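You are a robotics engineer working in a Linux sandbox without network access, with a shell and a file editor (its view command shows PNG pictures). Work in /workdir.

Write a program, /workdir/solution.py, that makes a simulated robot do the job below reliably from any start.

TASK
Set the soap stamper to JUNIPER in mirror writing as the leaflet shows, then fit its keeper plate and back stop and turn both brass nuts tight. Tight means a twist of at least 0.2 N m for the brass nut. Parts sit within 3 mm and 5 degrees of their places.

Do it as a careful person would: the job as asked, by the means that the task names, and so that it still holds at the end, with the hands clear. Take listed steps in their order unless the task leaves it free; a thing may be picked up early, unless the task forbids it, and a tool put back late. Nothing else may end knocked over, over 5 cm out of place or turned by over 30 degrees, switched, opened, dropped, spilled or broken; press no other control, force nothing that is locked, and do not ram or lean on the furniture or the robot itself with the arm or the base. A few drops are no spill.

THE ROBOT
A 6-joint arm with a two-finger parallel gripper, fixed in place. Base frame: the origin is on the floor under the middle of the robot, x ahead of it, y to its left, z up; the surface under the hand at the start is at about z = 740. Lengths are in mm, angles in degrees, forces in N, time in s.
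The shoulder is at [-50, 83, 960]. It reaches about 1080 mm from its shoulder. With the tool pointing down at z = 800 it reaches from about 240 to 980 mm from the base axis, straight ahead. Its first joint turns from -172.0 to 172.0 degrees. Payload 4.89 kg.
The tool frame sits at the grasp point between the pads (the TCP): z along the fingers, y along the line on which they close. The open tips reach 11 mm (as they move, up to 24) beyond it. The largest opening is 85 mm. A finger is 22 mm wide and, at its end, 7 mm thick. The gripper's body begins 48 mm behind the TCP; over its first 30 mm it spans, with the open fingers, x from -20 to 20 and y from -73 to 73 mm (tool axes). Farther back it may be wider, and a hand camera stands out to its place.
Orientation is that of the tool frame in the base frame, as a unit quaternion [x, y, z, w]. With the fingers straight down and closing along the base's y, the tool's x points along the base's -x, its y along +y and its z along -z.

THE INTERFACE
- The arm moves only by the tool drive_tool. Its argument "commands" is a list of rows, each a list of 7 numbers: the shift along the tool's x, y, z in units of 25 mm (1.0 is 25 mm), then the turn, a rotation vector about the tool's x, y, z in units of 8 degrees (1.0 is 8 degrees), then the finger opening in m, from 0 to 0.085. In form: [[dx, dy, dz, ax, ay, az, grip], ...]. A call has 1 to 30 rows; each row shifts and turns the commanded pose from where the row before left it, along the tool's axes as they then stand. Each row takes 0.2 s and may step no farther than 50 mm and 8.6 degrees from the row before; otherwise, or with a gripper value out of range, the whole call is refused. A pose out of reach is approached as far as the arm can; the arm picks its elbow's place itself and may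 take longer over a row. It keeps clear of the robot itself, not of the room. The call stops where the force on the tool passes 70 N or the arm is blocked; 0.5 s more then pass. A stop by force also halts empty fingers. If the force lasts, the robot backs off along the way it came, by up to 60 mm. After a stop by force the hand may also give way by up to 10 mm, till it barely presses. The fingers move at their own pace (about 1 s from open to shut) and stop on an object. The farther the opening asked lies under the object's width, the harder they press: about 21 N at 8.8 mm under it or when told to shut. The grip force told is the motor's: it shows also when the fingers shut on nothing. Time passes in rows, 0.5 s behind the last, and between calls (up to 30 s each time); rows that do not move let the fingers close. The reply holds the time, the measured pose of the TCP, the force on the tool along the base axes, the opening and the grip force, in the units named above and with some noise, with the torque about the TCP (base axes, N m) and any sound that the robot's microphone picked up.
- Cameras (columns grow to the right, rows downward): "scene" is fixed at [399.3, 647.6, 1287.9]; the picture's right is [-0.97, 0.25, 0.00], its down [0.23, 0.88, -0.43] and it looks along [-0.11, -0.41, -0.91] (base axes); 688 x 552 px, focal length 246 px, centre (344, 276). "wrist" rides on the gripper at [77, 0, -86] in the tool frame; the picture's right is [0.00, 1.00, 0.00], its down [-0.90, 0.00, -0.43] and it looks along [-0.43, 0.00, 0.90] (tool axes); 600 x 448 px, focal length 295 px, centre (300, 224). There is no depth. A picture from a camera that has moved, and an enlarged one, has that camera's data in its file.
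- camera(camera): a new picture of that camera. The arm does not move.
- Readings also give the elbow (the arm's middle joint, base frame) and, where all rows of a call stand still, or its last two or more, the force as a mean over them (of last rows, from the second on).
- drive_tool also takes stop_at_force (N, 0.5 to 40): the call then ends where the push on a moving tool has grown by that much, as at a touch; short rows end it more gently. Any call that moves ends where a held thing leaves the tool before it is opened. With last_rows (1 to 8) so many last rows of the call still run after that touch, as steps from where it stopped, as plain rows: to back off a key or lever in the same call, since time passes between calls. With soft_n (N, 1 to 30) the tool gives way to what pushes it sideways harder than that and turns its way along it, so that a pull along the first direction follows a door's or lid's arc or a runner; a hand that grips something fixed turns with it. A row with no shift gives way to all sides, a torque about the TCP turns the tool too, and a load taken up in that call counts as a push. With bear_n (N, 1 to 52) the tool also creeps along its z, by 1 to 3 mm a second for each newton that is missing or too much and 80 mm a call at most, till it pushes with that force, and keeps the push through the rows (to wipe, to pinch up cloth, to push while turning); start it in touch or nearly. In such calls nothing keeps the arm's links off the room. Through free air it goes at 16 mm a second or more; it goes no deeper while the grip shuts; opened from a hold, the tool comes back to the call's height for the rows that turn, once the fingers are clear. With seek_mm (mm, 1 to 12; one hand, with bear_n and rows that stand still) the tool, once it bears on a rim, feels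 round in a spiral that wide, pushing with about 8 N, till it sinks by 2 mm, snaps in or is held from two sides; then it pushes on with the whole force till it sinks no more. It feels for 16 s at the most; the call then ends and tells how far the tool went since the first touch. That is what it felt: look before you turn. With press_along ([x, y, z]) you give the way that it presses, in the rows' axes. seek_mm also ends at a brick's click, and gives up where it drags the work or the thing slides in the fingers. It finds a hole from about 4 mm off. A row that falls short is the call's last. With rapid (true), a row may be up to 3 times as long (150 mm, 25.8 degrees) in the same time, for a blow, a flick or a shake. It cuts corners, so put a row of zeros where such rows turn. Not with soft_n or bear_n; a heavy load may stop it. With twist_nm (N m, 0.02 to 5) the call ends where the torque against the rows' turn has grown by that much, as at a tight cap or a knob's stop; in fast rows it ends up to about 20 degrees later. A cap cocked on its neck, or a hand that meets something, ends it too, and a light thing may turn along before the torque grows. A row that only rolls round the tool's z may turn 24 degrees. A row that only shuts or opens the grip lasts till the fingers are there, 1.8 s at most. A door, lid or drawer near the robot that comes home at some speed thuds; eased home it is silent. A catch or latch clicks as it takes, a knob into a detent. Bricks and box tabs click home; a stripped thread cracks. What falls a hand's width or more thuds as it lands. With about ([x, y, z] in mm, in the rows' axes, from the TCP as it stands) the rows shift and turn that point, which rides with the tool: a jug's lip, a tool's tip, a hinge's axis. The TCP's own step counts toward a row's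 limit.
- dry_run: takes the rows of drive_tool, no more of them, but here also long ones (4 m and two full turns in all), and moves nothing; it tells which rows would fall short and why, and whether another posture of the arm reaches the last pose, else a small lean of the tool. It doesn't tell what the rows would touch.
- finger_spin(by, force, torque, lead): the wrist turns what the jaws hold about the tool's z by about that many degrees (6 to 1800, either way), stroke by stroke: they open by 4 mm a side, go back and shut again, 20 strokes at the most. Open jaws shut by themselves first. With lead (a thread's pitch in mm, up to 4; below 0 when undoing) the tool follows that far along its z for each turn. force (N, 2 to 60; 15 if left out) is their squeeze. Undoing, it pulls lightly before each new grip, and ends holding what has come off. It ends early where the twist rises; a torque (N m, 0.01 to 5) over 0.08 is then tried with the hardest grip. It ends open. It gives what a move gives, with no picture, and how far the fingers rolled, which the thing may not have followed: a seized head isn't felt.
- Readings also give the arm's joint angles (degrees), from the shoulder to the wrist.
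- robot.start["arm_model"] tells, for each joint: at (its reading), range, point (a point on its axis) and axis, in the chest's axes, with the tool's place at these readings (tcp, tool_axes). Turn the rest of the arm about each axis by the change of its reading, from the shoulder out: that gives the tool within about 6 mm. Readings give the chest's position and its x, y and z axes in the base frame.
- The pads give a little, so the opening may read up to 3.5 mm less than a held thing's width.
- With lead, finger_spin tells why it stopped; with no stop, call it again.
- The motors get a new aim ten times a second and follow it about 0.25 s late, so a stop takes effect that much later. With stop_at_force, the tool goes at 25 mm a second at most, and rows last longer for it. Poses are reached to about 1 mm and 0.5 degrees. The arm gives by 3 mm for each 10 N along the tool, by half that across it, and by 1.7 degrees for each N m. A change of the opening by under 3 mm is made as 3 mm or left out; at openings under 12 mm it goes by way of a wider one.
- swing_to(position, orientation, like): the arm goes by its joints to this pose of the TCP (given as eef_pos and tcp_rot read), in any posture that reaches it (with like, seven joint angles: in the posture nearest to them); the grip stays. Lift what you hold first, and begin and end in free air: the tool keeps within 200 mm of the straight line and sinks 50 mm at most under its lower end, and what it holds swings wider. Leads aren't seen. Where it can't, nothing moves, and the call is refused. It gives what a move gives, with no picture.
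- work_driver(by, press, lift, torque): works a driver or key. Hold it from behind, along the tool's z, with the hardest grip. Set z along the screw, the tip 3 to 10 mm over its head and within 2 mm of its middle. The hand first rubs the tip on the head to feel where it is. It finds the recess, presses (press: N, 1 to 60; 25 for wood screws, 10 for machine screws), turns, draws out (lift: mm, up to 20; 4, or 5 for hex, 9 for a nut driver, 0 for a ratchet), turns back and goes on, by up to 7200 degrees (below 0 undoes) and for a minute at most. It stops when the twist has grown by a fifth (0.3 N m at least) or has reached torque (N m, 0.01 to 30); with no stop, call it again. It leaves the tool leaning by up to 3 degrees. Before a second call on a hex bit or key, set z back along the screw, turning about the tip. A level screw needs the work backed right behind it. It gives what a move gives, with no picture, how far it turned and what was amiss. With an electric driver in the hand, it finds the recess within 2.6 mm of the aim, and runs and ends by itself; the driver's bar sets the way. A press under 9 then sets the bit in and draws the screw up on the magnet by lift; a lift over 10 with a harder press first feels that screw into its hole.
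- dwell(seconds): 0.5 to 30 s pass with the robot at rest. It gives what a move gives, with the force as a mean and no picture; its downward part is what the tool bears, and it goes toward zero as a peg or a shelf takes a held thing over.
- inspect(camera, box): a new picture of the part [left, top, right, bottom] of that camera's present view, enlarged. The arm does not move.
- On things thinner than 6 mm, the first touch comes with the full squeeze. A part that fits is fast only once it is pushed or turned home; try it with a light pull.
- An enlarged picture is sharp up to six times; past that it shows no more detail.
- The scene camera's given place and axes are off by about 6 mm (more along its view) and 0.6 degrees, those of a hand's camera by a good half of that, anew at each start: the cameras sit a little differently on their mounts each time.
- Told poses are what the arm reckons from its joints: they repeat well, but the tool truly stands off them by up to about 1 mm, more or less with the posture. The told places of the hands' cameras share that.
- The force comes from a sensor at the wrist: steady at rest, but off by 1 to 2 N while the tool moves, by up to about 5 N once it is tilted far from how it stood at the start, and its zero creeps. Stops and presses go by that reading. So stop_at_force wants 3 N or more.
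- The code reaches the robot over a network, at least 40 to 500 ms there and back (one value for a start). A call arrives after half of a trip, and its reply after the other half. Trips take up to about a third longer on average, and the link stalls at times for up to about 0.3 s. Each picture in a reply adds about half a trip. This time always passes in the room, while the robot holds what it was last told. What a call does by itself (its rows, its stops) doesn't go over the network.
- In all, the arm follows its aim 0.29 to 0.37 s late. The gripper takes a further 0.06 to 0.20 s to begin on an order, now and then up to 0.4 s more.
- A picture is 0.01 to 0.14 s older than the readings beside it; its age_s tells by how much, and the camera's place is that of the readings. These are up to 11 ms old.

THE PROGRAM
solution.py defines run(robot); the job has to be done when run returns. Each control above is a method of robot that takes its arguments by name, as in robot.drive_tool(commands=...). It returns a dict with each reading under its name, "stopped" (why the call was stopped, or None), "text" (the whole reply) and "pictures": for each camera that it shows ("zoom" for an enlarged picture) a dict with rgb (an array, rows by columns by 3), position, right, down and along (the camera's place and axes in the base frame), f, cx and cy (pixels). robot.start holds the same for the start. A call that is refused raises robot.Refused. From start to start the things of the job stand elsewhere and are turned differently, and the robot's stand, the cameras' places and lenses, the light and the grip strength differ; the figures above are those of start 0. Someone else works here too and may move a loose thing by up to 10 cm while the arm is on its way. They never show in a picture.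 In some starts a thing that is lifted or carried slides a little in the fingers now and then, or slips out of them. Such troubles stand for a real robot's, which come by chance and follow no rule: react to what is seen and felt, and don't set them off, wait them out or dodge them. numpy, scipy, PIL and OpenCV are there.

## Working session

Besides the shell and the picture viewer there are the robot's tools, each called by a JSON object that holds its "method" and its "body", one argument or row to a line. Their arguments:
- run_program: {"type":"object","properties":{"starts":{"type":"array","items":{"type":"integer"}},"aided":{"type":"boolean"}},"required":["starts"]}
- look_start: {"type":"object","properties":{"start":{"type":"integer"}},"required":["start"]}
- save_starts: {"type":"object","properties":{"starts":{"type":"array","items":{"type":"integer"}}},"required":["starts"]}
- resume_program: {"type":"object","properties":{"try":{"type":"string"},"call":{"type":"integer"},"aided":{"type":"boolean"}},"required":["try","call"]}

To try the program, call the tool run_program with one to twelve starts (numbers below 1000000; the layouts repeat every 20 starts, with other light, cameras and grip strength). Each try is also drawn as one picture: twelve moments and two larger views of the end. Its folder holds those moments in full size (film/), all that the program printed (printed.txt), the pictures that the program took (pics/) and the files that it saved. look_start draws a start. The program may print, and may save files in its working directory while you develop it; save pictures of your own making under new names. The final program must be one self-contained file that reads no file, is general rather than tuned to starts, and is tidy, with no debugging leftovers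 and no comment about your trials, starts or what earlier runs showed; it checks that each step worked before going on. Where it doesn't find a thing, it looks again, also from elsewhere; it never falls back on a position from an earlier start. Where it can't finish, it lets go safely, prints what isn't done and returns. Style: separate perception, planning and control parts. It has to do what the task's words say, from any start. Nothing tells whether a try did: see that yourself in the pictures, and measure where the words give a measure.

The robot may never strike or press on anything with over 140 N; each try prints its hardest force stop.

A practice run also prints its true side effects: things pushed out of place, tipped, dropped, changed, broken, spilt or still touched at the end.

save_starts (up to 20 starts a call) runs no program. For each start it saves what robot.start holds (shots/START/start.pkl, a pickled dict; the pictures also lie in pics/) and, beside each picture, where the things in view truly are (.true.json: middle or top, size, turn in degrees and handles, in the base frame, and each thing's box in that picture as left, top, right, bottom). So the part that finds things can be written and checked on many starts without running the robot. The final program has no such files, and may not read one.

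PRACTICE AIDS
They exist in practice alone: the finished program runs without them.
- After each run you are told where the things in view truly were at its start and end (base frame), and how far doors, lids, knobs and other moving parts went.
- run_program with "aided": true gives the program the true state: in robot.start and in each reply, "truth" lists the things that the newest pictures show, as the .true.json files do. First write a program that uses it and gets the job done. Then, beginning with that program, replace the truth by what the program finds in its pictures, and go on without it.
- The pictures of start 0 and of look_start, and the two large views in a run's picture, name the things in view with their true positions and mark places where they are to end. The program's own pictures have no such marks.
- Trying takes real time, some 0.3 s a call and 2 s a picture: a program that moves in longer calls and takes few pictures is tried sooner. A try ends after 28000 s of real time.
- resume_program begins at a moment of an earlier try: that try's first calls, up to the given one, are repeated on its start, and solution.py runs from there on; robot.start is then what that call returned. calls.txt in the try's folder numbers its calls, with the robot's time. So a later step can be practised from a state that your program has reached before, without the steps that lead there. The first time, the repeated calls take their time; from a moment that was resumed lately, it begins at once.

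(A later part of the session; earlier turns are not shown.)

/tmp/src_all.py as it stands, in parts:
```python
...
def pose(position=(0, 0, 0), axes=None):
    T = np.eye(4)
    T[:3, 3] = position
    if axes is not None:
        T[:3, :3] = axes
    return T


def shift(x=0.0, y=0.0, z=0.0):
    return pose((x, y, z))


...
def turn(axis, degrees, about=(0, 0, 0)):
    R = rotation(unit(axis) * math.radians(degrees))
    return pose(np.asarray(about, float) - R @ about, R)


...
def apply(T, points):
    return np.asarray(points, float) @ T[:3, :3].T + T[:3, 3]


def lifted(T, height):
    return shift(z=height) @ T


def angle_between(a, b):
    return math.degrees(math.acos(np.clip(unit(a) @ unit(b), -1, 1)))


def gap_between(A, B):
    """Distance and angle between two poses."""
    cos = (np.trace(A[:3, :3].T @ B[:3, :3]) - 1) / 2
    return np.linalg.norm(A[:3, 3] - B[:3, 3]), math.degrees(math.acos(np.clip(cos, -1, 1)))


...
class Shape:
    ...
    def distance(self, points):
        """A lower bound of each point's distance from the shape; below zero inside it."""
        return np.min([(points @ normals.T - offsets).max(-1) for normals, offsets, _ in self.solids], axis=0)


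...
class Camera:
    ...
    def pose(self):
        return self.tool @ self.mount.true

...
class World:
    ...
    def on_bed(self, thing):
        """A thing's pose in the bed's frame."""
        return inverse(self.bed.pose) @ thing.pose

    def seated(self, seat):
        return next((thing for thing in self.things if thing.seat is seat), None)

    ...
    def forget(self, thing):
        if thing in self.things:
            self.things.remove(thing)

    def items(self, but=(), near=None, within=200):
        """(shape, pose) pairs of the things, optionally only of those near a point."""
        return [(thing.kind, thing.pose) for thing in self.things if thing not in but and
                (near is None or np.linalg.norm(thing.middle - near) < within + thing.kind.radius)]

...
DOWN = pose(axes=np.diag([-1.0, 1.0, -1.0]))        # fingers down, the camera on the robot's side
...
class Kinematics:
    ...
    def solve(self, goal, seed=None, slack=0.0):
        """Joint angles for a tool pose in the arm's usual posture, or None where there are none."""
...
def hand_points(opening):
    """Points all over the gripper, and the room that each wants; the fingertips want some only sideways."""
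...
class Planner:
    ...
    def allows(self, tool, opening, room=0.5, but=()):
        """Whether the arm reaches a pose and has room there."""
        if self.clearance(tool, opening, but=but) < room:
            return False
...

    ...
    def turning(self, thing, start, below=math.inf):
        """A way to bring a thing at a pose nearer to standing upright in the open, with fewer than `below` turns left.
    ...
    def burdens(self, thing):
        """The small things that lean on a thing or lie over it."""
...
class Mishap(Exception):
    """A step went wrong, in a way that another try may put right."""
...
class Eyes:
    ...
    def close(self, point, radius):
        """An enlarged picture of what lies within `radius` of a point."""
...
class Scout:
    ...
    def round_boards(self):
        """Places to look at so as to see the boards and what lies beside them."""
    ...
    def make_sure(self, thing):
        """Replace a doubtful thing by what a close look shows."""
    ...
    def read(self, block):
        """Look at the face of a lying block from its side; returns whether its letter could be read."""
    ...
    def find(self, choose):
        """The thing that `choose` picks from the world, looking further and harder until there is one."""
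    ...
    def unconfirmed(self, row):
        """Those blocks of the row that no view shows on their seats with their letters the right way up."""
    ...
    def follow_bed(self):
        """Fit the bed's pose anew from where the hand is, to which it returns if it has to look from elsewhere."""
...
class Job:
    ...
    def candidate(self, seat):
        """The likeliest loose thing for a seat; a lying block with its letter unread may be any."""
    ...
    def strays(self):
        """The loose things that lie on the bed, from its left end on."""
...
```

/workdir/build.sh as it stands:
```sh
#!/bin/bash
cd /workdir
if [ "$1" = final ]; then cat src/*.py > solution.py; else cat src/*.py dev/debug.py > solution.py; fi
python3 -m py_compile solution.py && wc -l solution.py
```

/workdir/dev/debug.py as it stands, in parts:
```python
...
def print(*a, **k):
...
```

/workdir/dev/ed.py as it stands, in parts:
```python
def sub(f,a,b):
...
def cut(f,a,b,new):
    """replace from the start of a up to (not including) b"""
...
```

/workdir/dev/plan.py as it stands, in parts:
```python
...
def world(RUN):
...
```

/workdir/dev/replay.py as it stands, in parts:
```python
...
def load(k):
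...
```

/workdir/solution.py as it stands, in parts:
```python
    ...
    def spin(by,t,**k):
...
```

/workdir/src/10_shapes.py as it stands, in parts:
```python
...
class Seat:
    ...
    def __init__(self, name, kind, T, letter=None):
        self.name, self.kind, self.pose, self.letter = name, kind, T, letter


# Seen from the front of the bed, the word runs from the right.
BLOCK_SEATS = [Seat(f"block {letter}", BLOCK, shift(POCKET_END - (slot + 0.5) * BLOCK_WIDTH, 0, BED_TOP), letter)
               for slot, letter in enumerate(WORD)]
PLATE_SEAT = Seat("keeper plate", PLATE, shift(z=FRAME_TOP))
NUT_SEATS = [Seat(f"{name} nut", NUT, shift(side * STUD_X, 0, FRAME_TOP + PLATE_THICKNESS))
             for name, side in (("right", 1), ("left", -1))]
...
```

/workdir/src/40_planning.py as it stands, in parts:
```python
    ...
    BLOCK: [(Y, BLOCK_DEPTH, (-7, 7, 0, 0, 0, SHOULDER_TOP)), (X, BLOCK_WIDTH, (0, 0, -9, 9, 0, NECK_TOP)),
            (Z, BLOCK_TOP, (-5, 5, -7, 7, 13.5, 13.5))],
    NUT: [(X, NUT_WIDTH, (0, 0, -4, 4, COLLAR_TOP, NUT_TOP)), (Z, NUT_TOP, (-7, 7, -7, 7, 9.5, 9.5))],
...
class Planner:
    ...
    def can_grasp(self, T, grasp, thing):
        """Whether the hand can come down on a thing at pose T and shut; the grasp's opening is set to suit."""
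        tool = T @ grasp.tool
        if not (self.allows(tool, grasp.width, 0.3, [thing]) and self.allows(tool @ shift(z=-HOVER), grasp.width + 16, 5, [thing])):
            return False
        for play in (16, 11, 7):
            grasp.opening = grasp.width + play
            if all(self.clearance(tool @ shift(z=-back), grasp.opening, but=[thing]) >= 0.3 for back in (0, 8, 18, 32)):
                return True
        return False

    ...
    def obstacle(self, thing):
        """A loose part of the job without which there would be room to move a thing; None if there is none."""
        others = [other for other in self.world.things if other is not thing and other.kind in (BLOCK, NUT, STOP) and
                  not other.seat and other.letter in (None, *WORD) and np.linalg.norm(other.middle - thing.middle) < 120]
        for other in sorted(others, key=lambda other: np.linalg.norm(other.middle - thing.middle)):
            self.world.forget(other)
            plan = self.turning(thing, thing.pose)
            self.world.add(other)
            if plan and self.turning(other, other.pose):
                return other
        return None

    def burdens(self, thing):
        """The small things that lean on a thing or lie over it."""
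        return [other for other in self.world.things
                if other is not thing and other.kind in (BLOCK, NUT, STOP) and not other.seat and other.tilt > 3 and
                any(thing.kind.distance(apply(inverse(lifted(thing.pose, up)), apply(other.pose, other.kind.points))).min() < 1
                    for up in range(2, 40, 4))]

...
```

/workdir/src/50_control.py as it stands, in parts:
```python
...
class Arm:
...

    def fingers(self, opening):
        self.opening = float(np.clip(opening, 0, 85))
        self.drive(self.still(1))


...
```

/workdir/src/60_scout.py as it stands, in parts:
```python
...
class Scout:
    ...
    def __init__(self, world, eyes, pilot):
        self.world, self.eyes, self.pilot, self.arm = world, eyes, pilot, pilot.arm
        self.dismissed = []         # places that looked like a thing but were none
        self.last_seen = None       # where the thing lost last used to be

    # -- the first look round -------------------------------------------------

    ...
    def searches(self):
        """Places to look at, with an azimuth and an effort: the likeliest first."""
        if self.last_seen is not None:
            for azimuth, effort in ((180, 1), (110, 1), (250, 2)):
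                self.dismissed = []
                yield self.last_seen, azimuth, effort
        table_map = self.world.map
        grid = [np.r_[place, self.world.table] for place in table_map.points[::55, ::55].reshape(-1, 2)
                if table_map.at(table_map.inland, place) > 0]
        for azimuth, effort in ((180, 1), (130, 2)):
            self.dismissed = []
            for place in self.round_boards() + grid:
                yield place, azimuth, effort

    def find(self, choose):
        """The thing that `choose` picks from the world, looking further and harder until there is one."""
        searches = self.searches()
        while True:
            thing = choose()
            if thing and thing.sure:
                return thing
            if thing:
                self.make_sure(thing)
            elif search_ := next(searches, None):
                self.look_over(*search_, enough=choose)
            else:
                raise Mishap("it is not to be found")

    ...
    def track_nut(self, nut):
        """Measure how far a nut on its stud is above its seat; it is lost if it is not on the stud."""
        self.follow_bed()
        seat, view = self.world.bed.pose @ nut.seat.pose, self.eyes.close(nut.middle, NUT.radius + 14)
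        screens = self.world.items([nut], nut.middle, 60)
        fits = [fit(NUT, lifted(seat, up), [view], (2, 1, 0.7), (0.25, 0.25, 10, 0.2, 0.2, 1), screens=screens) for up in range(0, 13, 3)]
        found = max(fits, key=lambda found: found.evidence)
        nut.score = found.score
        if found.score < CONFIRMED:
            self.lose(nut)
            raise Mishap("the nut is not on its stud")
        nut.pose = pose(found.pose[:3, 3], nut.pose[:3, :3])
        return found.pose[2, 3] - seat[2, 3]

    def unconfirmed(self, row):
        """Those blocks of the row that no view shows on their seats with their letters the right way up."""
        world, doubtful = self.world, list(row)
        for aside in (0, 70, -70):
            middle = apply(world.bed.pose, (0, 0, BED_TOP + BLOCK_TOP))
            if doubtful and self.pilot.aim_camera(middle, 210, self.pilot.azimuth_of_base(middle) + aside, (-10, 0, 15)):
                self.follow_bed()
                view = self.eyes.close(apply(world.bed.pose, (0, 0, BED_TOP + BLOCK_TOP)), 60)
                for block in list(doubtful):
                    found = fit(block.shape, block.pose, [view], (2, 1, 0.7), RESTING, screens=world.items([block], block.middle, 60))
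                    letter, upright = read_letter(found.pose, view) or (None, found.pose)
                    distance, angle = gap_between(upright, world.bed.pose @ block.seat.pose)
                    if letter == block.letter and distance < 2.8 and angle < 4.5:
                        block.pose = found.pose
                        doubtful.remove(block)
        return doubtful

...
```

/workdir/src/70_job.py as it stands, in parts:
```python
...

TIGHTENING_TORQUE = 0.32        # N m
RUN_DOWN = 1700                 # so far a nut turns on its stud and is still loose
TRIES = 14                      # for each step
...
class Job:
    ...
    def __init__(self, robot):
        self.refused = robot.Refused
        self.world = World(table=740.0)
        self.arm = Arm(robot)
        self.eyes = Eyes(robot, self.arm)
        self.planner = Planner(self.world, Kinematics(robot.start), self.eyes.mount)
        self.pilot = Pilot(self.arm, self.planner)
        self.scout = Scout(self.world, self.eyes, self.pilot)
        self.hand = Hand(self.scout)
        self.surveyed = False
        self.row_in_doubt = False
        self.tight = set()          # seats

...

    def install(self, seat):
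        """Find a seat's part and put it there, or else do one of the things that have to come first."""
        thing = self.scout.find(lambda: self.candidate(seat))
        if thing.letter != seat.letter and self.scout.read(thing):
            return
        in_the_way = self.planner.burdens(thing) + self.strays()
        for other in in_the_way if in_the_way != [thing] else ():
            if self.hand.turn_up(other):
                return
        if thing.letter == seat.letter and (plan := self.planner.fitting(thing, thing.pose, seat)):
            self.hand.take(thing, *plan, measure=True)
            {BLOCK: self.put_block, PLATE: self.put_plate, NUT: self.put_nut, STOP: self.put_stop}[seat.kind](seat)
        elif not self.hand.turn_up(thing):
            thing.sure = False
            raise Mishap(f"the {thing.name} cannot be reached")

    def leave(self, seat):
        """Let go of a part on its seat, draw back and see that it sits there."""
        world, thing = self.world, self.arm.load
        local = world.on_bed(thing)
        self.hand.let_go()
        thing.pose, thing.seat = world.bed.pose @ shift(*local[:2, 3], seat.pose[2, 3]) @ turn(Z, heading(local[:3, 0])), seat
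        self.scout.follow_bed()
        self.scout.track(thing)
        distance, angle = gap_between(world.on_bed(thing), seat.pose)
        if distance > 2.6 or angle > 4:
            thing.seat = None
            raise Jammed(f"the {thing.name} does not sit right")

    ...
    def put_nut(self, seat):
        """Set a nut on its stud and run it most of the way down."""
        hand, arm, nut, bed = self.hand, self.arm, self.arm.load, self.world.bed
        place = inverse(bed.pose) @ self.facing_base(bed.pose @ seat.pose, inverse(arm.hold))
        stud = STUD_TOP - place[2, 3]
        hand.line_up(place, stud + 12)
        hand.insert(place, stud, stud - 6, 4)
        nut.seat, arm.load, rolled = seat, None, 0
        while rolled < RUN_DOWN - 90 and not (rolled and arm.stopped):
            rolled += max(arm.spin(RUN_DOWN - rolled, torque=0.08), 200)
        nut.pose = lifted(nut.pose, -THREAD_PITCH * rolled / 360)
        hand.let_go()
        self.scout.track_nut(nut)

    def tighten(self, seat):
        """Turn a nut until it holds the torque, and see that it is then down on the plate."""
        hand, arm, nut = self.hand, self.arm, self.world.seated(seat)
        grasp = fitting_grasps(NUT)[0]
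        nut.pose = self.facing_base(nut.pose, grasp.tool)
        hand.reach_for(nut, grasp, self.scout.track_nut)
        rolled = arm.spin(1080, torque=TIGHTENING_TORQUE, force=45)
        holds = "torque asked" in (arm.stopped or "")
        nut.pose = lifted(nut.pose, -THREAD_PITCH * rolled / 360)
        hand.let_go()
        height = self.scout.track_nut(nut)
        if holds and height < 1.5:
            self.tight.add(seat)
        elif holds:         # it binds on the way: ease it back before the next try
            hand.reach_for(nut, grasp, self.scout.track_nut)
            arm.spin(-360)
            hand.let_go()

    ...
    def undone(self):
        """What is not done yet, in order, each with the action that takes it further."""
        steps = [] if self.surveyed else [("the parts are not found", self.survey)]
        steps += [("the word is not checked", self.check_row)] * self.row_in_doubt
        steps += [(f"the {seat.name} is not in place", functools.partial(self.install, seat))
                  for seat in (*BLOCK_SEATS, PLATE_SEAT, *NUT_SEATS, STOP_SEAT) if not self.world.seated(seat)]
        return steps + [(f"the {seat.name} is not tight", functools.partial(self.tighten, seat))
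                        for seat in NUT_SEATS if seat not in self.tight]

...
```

```bash
cd /workdir && cat > /tmp/t.py <<'EOF'
exec(open('/workdir/dev/plan.py').read())
for RUN in ('016_start44','016_start52','016_start49','016_start41'):
    w,P=world(RUN); k=P.kinematics
    print(RUN,k.points[0], [max(r for r in range(800,1100,5) if k.solve(shift(*(k.points[0,:2]+(r,0)),z)@DOWN,slack=s) is not None) for z,s in ((780,0),(780,12),(835,0),(900,0))], np.linalg.norm(np.diff(k.points,axis=0),axis=1))
EOF
python /tmp/t.py; python - <<'EOF'
import pickle,glob,numpy as np
for f in sorted(glob.glob('/workdir/shots/*/start.pkl'),key=lambda f:int(f.split('/')[-2])):
    s=pickle.load(open(f,'rb')); m=s['arm_model']; print(f.split('/')[-2],(np.array(m['point'][0])+s['chest position']).round(),end='; ')
EOF
```

```text
016_start44 [ 60.1   0.  960. ] [915, 920, 910, 895] [137.9 444.7 391.9 127.  141.5]
016_start52 [ 59.9   0.  959.9] [915, 920, 910, 895] [138.  444.8 392.  127.  141.4]
016_start49 [ 59.9   0.1 960.1] [915, 920, 910, 895] [138.  444.8 392.  126.9 141.5]
016_start41 [ 60.    0.  960.2] [915, 920, 910, 895] [137.9 444.7 392.  127.1 141.5]
0 [ 60.  -0. 960.]; 1 [ 60.   0. 960.]; 2 [ 60.   0. 960.]; 3 [ 60.   0. 960.]; 4 [ 60.  -0. 960.]; 5 [ 60.  -0. 960.]; 6 [ 60.  -0. 960.]; 7 [ 60.   0. 960.]; 8 [ 60.  -0. 960.]; 9 [ 60.   0. 960.]; 10 [ 60.   0. 960.]; 11 [ 60.   0. 960.]; 12 [ 60.   0. 960.]; 13 [ 60.   0. 960.]; 14 [ 60.   0. 960.]; 15 [ 60.   0. 960.]; 16 [ 60.   0. 960.]; 17 [ 60.   0. 960.]; 18 [ 60.  -0. 960.]; 19 [ 60.   0. 960.]; 
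```

```bash
cd /workdir && cat > /tmp/e.py <<'EOF'
exec(open('/workdir/dev/ed.py').read())
sub('40','''            (Z, BLOCK_TOP, (-5, 5, -7, 7, 13.5, 13.5))],''','''            (Z, BLOCK_TOP, (-5, 5, -7, 7, 13.5, 13.5)), (Y, NECK_DEPTH, (-7, 7, 0, 0, SHOULDER_TOP + 3, NECK_TOP))],''')
sub('40','''        tool = T @ grasp.tool
        if not (self.allows(tool, grasp.width, 0.3, [thing]) and''','''        tool = T @ grasp.tool
        if thing.kind.distance(apply(grasp.tool, hand_points(round(grasp.width + 5))[0])).min() < 0.8:
            return False        # a finger would land on another part of it
        if not (self.allows(tool, grasp.width, 0.3, [thing]) and''')
EOF
python /tmp/e.py; (OMP_NUM_THREADS=1 timeout 570 python dev/rand.py 48 55 > /tmp/r1.txt 2>&1 & OMP_NUM_THREADS=1 timeout 570 python dev/rand.py 103 55 > /tmp/r2.txt 2>&1; wait; cat /tmp/r1.txt /tmp/r2.txt | cut -c1-200)
```

```text
turns per scene 7.6
129 block N [746.1 724.1 746.2] tilt 90 ['STUCK'] near [('type board', 2), ('block E', 22)] 8s
137 keeper plate [659.6  49.2 763.5] tilt 0 ['STUCK'] near [('fittings board', 0), ('nut', 4), ('back stop', 0)] 4s
turns per scene 7.545454545454546
```

```bash
cd /workdir && cat > /tmp/e.py <<'EOF'
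exec(open('/workdir/dev/ed.py').read())
cut('40','''        for other in sorted(others, key=lambda other: np.linalg.norm(other.middle - thing.middle)):''','    def burdens(','''        removed, plan = [], None
        for other in sorted(others, key=lambda other: np.linalg.norm(other.middle - thing.middle)):
            if not plan:
                self.world.forget(other)
                removed.append(other)
                plan = self.turning(thing, thing.pose)
        self.world.things += removed
        return next((other for other in reversed(removed) if plan and self.turning(other, other.pose)), None)

''')
sub('60','''        self.last_seen = None       # where the thing lost last used to be
''','''        self.last_seen = None       # where the thing lost last used to be
        self.searched_out = False   # whether the hardest search of the whole table has been in vain
''')
cut('60','''        for azimuth, effort in ((180, 1), (130, 2)):''','    def find(','''        for azimuth, effort in () if self.searched_out else ((180, 1), (130, 2), (230, 2)):
            self.dismissed = []
            for place in self.round_boards() + grid:
                yield place, azimuth, effort
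            for thing in self.world.things:     # one of them may have been taken for something else
                thing.sure = thing.sure and (thing.seat is not None or thing.kind not in SMALL)
        self.searched_out, self.last_seen = True, None

''')
cut('60','''        """Measure how far a nut on its stud is above its seat;''','    def unconfirmed(','''        """Measure how far a nut on its stud is above its seat; it counts as loose again if it does not show there."""
        self.follow_bed()
        seat, view = self.world.bed.pose @ nut.seat.pose, self.eyes.close(nut.middle, NUT.radius + 14)
        screens = self.world.items([nut], nut.middle, 60)
        fits = [fit(NUT, lifted(seat, up), [view], (2, 1, 0.7), (play, play, 10, 0.2, 0.2, 1), screens=screens)
                for up in range(0, 13, 3) for play in (0.2, 0.6)]
        found = max(fits, key=lambda found: found.evidence)
        nut.score = found.score
        if found.score < CONFIRMED:
            nut.seat, nut.sure = None, False
            raise Mishap("the nut does not show on its stud")
        nut.pose = pose(found.pose[:3, 3], nut.pose[:3, :3])
        return found.pose[2, 3] - seat[2, 3]

''')
sub('10','''        self.name, self.kind, self.pose, self.letter = name, kind, T, letter
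''','''        self.name, self.kind, self.pose, self.letter = name, kind, T, letter

    def holds(self, T):
        """Whether a part at a pose in the bed's frame is in this place; a nut may be anywhere up its stud."""
        if self.kind is NUT:
            return np.linalg.norm((T - self.pose)[:2, 3]) < 2.6 and T[2, 3] < STUD_TOP + 1.5 and angle_between(T[:3, 2], Z) < 8
        return any(distance < 2.6 and angle < 4 for distance, angle in (gap_between(T @ turn(Z, a), self.pose) for a in (0, 180)))
''')
sub('70','''        distance, angle = gap_between(world.on_bed(thing), seat.pose)
        if distance > 2.6 or angle > 4:
''','''        if not seat.holds(world.on_bed(thing)):
''')
sub('70','''        thing = self.scout.find(lambda: self.candidate(seat))
        if thing.letter != seat.letter and self.scout.read(thing):
            return
''','''        for thing in self.strays():
            if not thing.sure:
                self.scout.make_sure(thing)
        thing = self.scout.find(lambda: self.candidate(seat))
        if self.adopt() or (thing.letter != seat.letter and self.scout.read(thing)):
            return
''')
sub('70','''    def install(self, seat):''','''    def adopt(self):
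        """Count a fitting that is found in its place as fitted; returns whether there was one."""
        for seat in (PLATE_SEAT, *NUT_SEATS, STOP_SEAT):
            for thing in self.world.all(seat.kind):
                if thing.sure and not thing.seat and not self.world.seated(seat) and seat.holds(self.world.on_bed(thing)):
                    thing.seat = seat
                    return True
        return False

    def install(self, seat):''')
sub('70','''TIGHTENING_TORQUE = 0.32        # N m
''','''SNUG = 0.08                     # N m at which a nut has met something
TIGHT = (0.32, 0.26, 0.23, 0.21)    # N m; the lower ones for fingers that slip before the higher
''')
sub('70','arm.spin(RUN_DOWN - rolled, torque=0.08)','arm.spin(RUN_DOWN - rolled, torque=SNUG)')
sub('70','''        rolled = arm.spin(1080, torque=TIGHTENING_TORQUE, force=45)
        holds = "torque asked" in (arm.stopped or "")
        nut.pose = lifted(nut.pose, -THREAD_PITCH * rolled / 360)
''','''        nut.pose = lifted(nut.pose, -THREAD_PITCH * arm.spin(1080, torque=SNUG) / 360)
        holds = bool(arm.stopped) and any(arm.twist_to(torque) for torque in TIGHT)
''')
sub('50','''    def fingers(self, opening):''','''    def twist_to(self, torque):
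        """Turn a nut on by a quarter turn at most, with the hardest grip; returns whether it then holds a torque."""
        self.spin(90, torque=torque, force=45)
        return "torque asked" in (self.stopped or "")

    def fingers(self, opening):''')
sub('70','''                        for seat in NUT_SEATS if seat not in self.tight]''','''                        for seat in NUT_SEATS if self.world.seated(seat) not in self.tight]''')
sub('70','self.tight.add(seat)','self.tight.add(nut)')
sub('70','self.tight = set()          # seats','self.tight = set()          # nuts')
EOF
python /tmp/e.py; python dev/rand.py 137 1; ./build.sh; python -m pyflakes solution.py 2>/dev/null | head
```

```text
turns per scene 17.0
2316 solution.py
```

```bash
cd /workdir && ls && wc -l src/*.py solution.py && df -h . | tail -1
```

```text
__pycache__
build.sh
dev
pics
runs
shots
solution.py
src
start0
    87 src/00_head.py
   293 src/10_shapes.py
   302 src/20_vision.py
   382 src/30_scene.py
   359 src/40_planning.py
   128 src/50_control.py
   328 src/60_scout.py
   345 src/70_job.py
  2316 solution.py
  4540 total
/dev/vda        252G  4.0G   78G   5% /
```

```bash
cd /workdir && cat src/00_head.py src/10_shapes.py
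```

```text
"""Set the soap stamper to JUNIPER, then fit its keeper plate, nuts and back stop.

The program has five parts: geometry, part models, perception, planning and
control, followed by the job itself. Lengths are in mm and angles in degrees;
a pose is a 4 x 4 matrix in the robot's base frame unless its name says otherwise.
"""
import collections
import functools
import itertools
import math

import cv2
import numpy as np
from scipy import ndimage
from scipy.spatial.transform import Rotation


# =============================================================================
# Geometry
# =============================================================================

X, Y, Z = np.eye(3)


def unit(v):
    v = np.asarray(v, float)
    return v / (np.linalg.norm(v, axis=-1, keepdims=True) + 1e-12)


def pose(position=(0, 0, 0), axes=None):
    T = np.eye(4)
    T[:3, 3] = position
    if axes is not None:
        T[:3, :3] = axes
    return T


def shift(x=0.0, y=0.0, z=0.0):
    return pose((x, y, z))


def rotation(rotvec):
    """Rotation matrix of a rotation vector given in radians."""
    return cv2.Rodrigues(np.asarray(rotvec, float))[0]


def rotvec_of(R):
    return Rotation.from_matrix(R[:3, :3]).as_rotvec()


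def turn(axis, degrees, about=(0, 0, 0)):
    R = rotation(unit(axis) * math.radians(degrees))
    return pose(np.asarray(about, float) - R @ about, R)


def inverse(T):
    return pose(-T[:3, :3].T @ T[:3, 3], T[:3, :3].T)


def apply(T, points):
    return np.asarray(points, float) @ T[:3, :3].T + T[:3, 3]


def lifted(T, height):
    return shift(z=height) @ T


def angle_between(a, b):
    return math.degrees(math.acos(np.clip(unit(a) @ unit(b), -1, 1)))


def gap_between(A, B):
    """Distance and angle between two poses."""
    cos = (np.trace(A[:3, :3].T @ B[:3, :3]) - 1) / 2
    return np.linalg.norm(A[:3, 3] - B[:3, 3]), math.degrees(math.acos(np.clip(cos, -1, 1)))


def heading(v):
    return math.degrees(math.atan2(v[1], v[0]))


def swing(a, b, about=(0, 0, 0)):
    """The smallest turn that takes direction a to direction b."""
    axis = np.cross(a, b)
    return turn(axis if np.linalg.norm(axis) > 1e-9 else X, angle_between(a, b), about)


# =============================================================================
# Part models
# =============================================================================

def rectangle(x0, x1, y0, y1):
    return np.array([(x0, y0), (x1, y0), (x1, y1), (x0, y1)], float)


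def circle(x, y, radius, sides=16):
    a = np.arange(sides) * 2 * math.pi / sides
    return np.c_[x + radius * np.cos(a), y + radius * np.sin(a)]


class Shape:
    """A rigid thing: the edges that show in pictures and the convex solids that it fills."""

    def __init__(self, name, spacing):
        self.name, self.spacing = name, spacing
        self.points, self.tangents, self.normal_a, self.normal_b = (np.zeros((0, 3)) for _ in range(4))
        self.outline_only = np.zeros(0, bool)
        self.solids = []        # (plane normals, plane offsets, corners)
        self.opaque = []        # those of the solids that hide what is behind them
        self.corners = np.zeros((0, 3))

    def edge(self, p, q, normal_a, normal_b, outline_only=False):
        p, q = np.asarray(p, float), np.asarray(q, float)
        count = max(1, int(np.linalg.norm(q - p) / self.spacing + 0.37))
        along = (np.arange(count)[:, None] + 0.75) / (count + 0.5)
        self.points = np.vstack([self.points, p + along * (q - p)])
        self.tangents = np.vstack([self.tangents, np.tile(unit(q - p), (count, 1))])
        self.normal_a = np.vstack([self.normal_a, np.tile(normal_a, (count, 1))])
        self.normal_b = np.vstack([self.normal_b, np.tile(normal_b, (count, 1))])
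        self.outline_only = np.r_[self.outline_only, np.full(count, outline_only)]

    def marking(self, outline, z, up=Z):
        """A flat outline, such as a label or the rim of a hole."""
        for p, q in zip(outline, np.roll(outline, -1, 0)):
            self.edge((*p, z), (*q, z), up, up)

    def extrusion(self, outline, z0, z1, frame=np.eye(3), round_side=False, ends=(True, True)):
        """The edges of a counter-clockwise outline (clockwise for an opening) drawn out along the frame's z."""
        following = np.roll(outline, -1, 0)
        sides = unit(np.c_[(following - outline)[:, ::-1] * (1, -1), np.zeros(len(outline))]) @ frame.T
        for i, (p, q) in enumerate(zip(outline, following)):
            for z, way, wanted in zip((z0, z1), (-1, 1), ends):
                if wanted:
                    self.edge(frame @ (*p, z), frame @ (*q, z), sides[i], way * frame[:, 2])
            self.edge(frame @ (*p, z0), frame @ (*p, z1), sides[i - 1], sides[i], round_side)

    def solid(self, outline, z0, z1, opaque=True):
        sides = unit((np.roll(outline, -1, 0) - outline)[:, ::-1] * (1, -1))
        normals = np.vstack([np.c_[sides, np.zeros(len(sides))], -Z, Z])
        offsets = np.r_[(sides * outline).sum(1), -z0, z1]
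        corners = np.array([(*p, z) for z in (z0, z1) for p in outline])
        self.solids.append((normals, offsets, corners))
        self.opaque += self.solids[-1:] if opaque else []
        self.corners = np.vstack([self.corners, corners])

    def prism(self, outline, z0, z1, **options):
        self.extrusion(outline, z0, z1, **options)
        self.solid(outline, z0, z1)

    def window(self, outer, inner, z0, z1):
        """A rectangular slab of half sizes `outer` with an opening of half sizes `inner`."""
        (a, b), (c, d) = outer, inner
        self.extrusion(rectangle(-a, a, -b, b), z0, z1)
        self.marking(rectangle(-c, c, -d, d), z1)
        for part in ((-a, -c, -b, b), (c, a, -b, b), (-c, c, d, b), (-c, c, -b, -d)):
            self.solid(rectangle(*part), z0, z1)

    @property
    def middle(self):
        return (self.corners.max(0) + self.corners.min(0)) / 2

    @property
    def radius(self):
        return np.linalg.norm(self.corners - self.middle, axis=1).max()

    def lowest(self, T):
        return apply(T, self.corners)[:, 2].min()

    def hides(self, eye, points, skin=0.15):
        """Which points lie behind or inside this shape, seen from `eye` (all in the shape's frame)."""
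        rays = points - eye
        hidden = np.zeros(rays.shape[:-1], bool)
        for normals, offsets, _ in self.opaque:
            rate = rays @ normals.T
            crossing = (offsets - skin - eye @ normals.T) / np.where(np.abs(rate) < 1e-9, 1e-9, rate)
            enter = np.where(rate < -1e-9, crossing, 0).max(-1)
            leave = np.where(rate >= -1e-9, crossing, 1).min(-1)
            hidden |= enter < np.minimum(leave, 1)
        return hidden

    def distance(self, points):
        """A lower bound of each point's distance from the shape; below zero inside it."""
        return np.min([(points @ normals.T - offsets).max(-1) for normals, offsets, _ in self.solids], axis=0)


# The bed's frame has x along the row of letters, y towards the back stop and z
# up from the table. Each part's frame has the same axes when the part is in
# place, and its origin in the middle of its underside.
WORD = "JUNIPER"
BED_TOP, FRAME_TOP, STUD_TOP = 14.0, 28.0, 45.0
POCKET_END, POCKET_SIDE = 50.1, 12.6
STUD_X = 80.0
PEG_X, PEG_LENGTH, STOP_Y = 32.0, 10.0, 37.0
BLOCK_WIDTH, BLOCK_DEPTH, NECK_DEPTH, SHOULDER_TOP, NECK_TOP, BLOCK_TOP = 14.0, 24.0, 18.0, 13.5, 25.0, 27.0
PLATE_WIDTH, PLATE_THICKNESS = 44.0, 6.0
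NUT_WIDTH, COLLAR_TOP, NUT_TOP, THREAD_PITCH = 25.4, 8.0, 19.0, 1.0
STOP_LENGTH, STOP_THICKNESS, STOP_TOP = 90.0, 14.0, 50.0
BOARD_TOP, RACK_TOP = 9.0, 21.0
LEAFLET_WIDTH, LEAFLET_LENGTH, LEAFLET_SLOPE = 420.0, 297.0, 63.0
BEVEL = 0.2     # rounded edges show this much inside the true ones

# The type face as strokes on a 4 x 6 grid, in ordinary writing.
BOWL = [(0, 0), (0, 6), (2.9, 6), (4, 5.2), (4, 3.4), (2.9, 2.6), (0, 2.6)]
STROKES = {
    "J": [[(3.6, 6), (3.6, 1.15), (2.6, 0), (1.1, 0), (0.15, 1.15), (0.15, 1.8)]],
    "U": [[(0, 6), (0, 1.1), (1.1, 0), (2.9, 0), (4, 1.1), (4, 6)]],
    "N": [[(0, 0), (0, 6), (4, 0), (4, 6)]],
    "I": [[(2, 0), (2, 6)], [(0.8, 0), (3.2, 0)], [(0.8, 6), (3.2, 6)]],
    "P": [BOWL],
    "E": [[(4, 6), (0, 6), (0, 0), (4, 0)], [(0, 3), (3, 3)]],
    "R": [BOWL, [(2, 2.6), (4, 0)]],
    "A": [[(0, 0), (2, 6), (4, 0)], [(0.7, 1.9), (3.3, 1.9)]],
    "L": [[(0, 6), (0, 0), (4, 0)]],
    "T": [[(0, 6), (4, 6)], [(2, 0), (2, 6)]],
}
SAME_UPSIDE_DOWN = "NI"


def glyph(letter, per_mm):
    """The mirrored letter as it shows on a block's 14 x 18 mm face; rows run along the block's y."""
    fine = 20
    canvas = np.zeros((18 * fine, 14 * fine), np.uint8)
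    for stroke in STROKES[letter]:
        places = (np.array(stroke) - (2, 3)) * (-2.125, 2.083) + (7, 9)
        cv2.polylines(canvas, [np.round(places * fine - 0.5).astype(np.int32)], False, 255, int(2.55 * fine))
    return cv2.resize(canvas, (14 * per_mm, 18 * per_mm), interpolation=cv2.INTER_AREA)


def block_shape(letter=None):
    shape = Shape("block", 1.3)
    w, b, n = BLOCK_WIDTH / 2, BLOCK_DEPTH / 2, NECK_DEPTH / 2
    half = np.array([(b, 2 * BEVEL), (b, SHOULDER_TOP), (n, SHOULDER_TOP), (n, NECK_TOP)]) - BEVEL
    shape.extrusion(np.vstack([half, half[::-1] * (-1, 1)]), BEVEL - w, w - BEVEL, frame=np.column_stack([Y, Z, X]))
    shape.solid(rectangle(BEVEL - w, w - BEVEL, BEVEL - b, b - BEVEL), 0, SHOULDER_TOP - BEVEL)
    shape.solid(rectangle(BEVEL - w, w - BEVEL, BEVEL - n, n - BEVEL), SHOULDER_TOP - 1, NECK_TOP - BEVEL)
    shape.solid(rectangle(-5.5, 5.5, -7.5, 7.5), NECK_TOP, BLOCK_TOP, opaque=False)
    if letter:
        for contour in cv2.findContours(glyph(letter, 20), cv2.RETR_LIST, cv2.CHAIN_APPROX_NONE)[0]:
            shape.marking((cv2.approxPolyDP(contour, 2.5, True)[:, 0] + 0.5) / 20 - (7, 9), BLOCK_TOP)
    return shape


def bed_shape():
    shape = Shape("bed", 3.0)
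    shape.extrusion(rectangle(-110, 110, -50, 50), 2, BED_TOP)      # it stands on rubber feet
    shape.solid(rectangle(-110, 110, -50, 50), 0, BED_TOP)
    shape.window((95 - BEVEL, 22 - BEVEL), (POCKET_END, POCKET_SIDE), BED_TOP, FRAME_TOP - BEVEL)
    shape.marking(rectangle(-60, 60, -43, -31), BED_TOP + 0.2)
    for side in (-1, 1):
        shape.prism(circle(side * STUD_X, 0, 3, 12), FRAME_TOP, STUD_TOP - 1, round_side=True, ends=(True, False))
        shape.marking(circle(side * PEG_X, STOP_Y, 3.55), BED_TOP)
    return shape


def plate_shape():
    shape = Shape("keeper plate", 2.5)
    shape.window((95 - BEVEL, PLATE_WIDTH / 2 - BEVEL), (50, 10), BEVEL, PLATE_THICKNESS - BEVEL)
    shape.extrusion(rectangle(-50, 50, -10, 10)[::-1], BEVEL, PLATE_THICKNESS - BEVEL, ends=(True, False))
    for side in (-1, 1):
        shape.marking(circle(side * STUD_X, 0, 3.85), PLATE_THICKNESS - BEVEL)
    return shape


def nut_shape():
    shape = Shape("nut", 2.0)
    shape.prism(circle(0, 0, NUT_WIDTH / 2, 32), COLLAR_TOP, NUT_TOP, round_side=True)
    shape.prism(circle(0, 0, 9.5, 24), 0, COLLAR_TOP, round_side=True, ends=(True, False))
    shape.marking(circle(0, 0, 3.1, 12), NUT_TOP)
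    shape.marking(circle(0, 0, 3.1, 12), 0, up=-Z)
    return shape


def stop_shape():
    shape = Shape("back stop", 2.5)
    a, b = STOP_LENGTH / 2 - BEVEL, STOP_THICKNESS / 2 - BEVEL
    shape.prism(rectangle(-a, a, -b, b), PEG_LENGTH + BEVEL, STOP_TOP - BEVEL)
    shape.spacing = 1.5
    for side in (-1, 1):
        shape.prism(circle(side * PEG_X, 0, 2.9, 12), 0, PEG_LENGTH, round_side=True, ends=(False, False))
    return shape


def board_shape(racks):
    shape = Shape("fittings board" if racks else "type board", 4.0)
    shape.prism(rectangle(-119.6, 119.6, -69.6, 69.6), 0, BOARD_TOP - BEVEL)
    if racks:
        for outline in ((-67, -57, -68, -12), (57, 67, -68, -12), (-50, 50, 30, 50)):
            shape.prism(rectangle(*outline), BOARD_TOP, RACK_TOP - BEVEL)
    return shape


def leaflet_shape():
    """In the frame of the sheet itself: y up its slope, z out of its face, with the stand behind."""
    shape = Shape("leaflet", 8.0)
    outline = rectangle(-LEAFLET_WIDTH / 2, LEAFLET_WIDTH / 2, 0, LEAFLET_LENGTH)
    shape.marking(outline, 0)
    shape.solid(outline, -12, 0)
    shape.solid(rectangle(-LEAFLET_WIDTH / 2, LEAFLET_WIDTH / 2, 0, 0.7 * LEAFLET_LENGTH), -150, 0, opaque=False)
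    return shape


BLOCK, BED, PLATE, NUT, STOP = block_shape(), bed_shape(), plate_shape(), nut_shape(), stop_shape()
LETTERED = {letter: block_shape(letter) for letter in STROKES}
TYPE_BOARD, FITTINGS_BOARD, LEAFLET = board_shape(False), board_shape(True), leaflet_shape()


def fingertip(opening):
    """How far the tips reach beyond the TCP; the fingers swing forward as they shut."""
    return math.sqrt(57.5 ** 2 - (opening / 2 - 5.6) ** 2) - 33.0


def hand_boxes(opening):
    """The gripper as boxes (x0, x1, y0, y1, z0, z1) in the tool frame: fingers first, then the rest."""
    g, tip = opening / 2, fingertip(opening)
    finger = [(-11, 11, g, g + 7.5, tip - 38, tip),
              (-7.5, 7.5, g + 7.5, g + 14, tip - 38, tip - 4),
              (-18, 18, g - 1, g + 22, tip - 43, tip - 38),
              (-20, 20, g - 1, g + 33, tip - 56, tip - 43),
              (-20, 20, g - 6, max(70, g + 33), -100, tip - 56)]
    fingers = [(x0, x1, *sorted((side * y0, side * y1)), z0, z1) for x0, x1, y0, y1, z0, z1 in finger for side in (-1, 1)]
    return fingers + [(-20, 20, -42, 42, -100, -48), (-55, -28, -15, 15, -125, -83),
                      (38, 70, -6, 6, -128, -102), (64, 101, -16, 16, -118, -82)]


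def hand_shape(opening):
    """The parts of the gripper that the wrist camera sees."""
    shape = Shape("hand", 0)
    for x0, x1, y0, y1, z0, z1 in hand_boxes(opening)[:11]:
        shape.solid(rectangle(x0, x1, y0, y1), z0, z1)
    return shape


class Seat:
    """A part's place: its pose in the bed's frame."""

    def __init__(self, name, kind, T, letter=None):
        self.name, self.kind, self.pose, self.letter = name, kind, T, letter

    def holds(self, T):
        """Whether a part at a pose in the bed's frame is in this place; a nut may be anywhere up its stud."""
        if self.kind is NUT:
            return np.linalg.norm((T - self.pose)[:2, 3]) < 2.6 and T[2, 3] < STUD_TOP + 1.5 and angle_between(T[:3, 2], Z) < 8
        return any(distance < 2.6 and angle < 4 for distance, angle in (gap_between(T @ turn(Z, a), self.pose) for a in (0, 180)))


# Seen from the front of the bed, the word runs from the right.
BLOCK_SEATS = [Seat(f"block {letter}", BLOCK, shift(POCKET_END - (slot + 0.5) * BLOCK_WIDTH, 0, BED_TOP), letter)
               for slot, letter in enumerate(WORD)]
PLATE_SEAT = Seat("keeper plate", PLATE, shift(z=FRAME_TOP))
NUT_SEATS = [Seat(f"{name} nut", NUT, shift(side * STUD_X, 0, FRAME_TOP + PLATE_THICKNESS))
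             for name, side in (("right", 1), ("left", -1))]
STOP_SEAT = Seat("back stop", STOP, shift(0, STOP_Y, BED_TOP - PEG_LENGTH))


class Thing:
    """Something on the table and what is known of it."""

    def __init__(self, shape, T, letter=None):
        self.kind, self.pose, self.letter = shape, T, letter
        self.seat = None            # its place on the bed, once it is there
        self.sure = False           # whether its pose is known well enough to grasp it
        self.score = 0.0            # of the fit that gave its pose

    @property
    def shape(self):
        return LETTERED.get(self.letter, self.kind)

    @property
    def name(self):
        return f"block {self.letter}" if self.letter else self.kind.name

    @property
    def middle(self):
        return apply(self.pose, self.kind.middle)

    @property
    def tilt(self):
        return angle_between(self.pose[:3, 2], Z)
```

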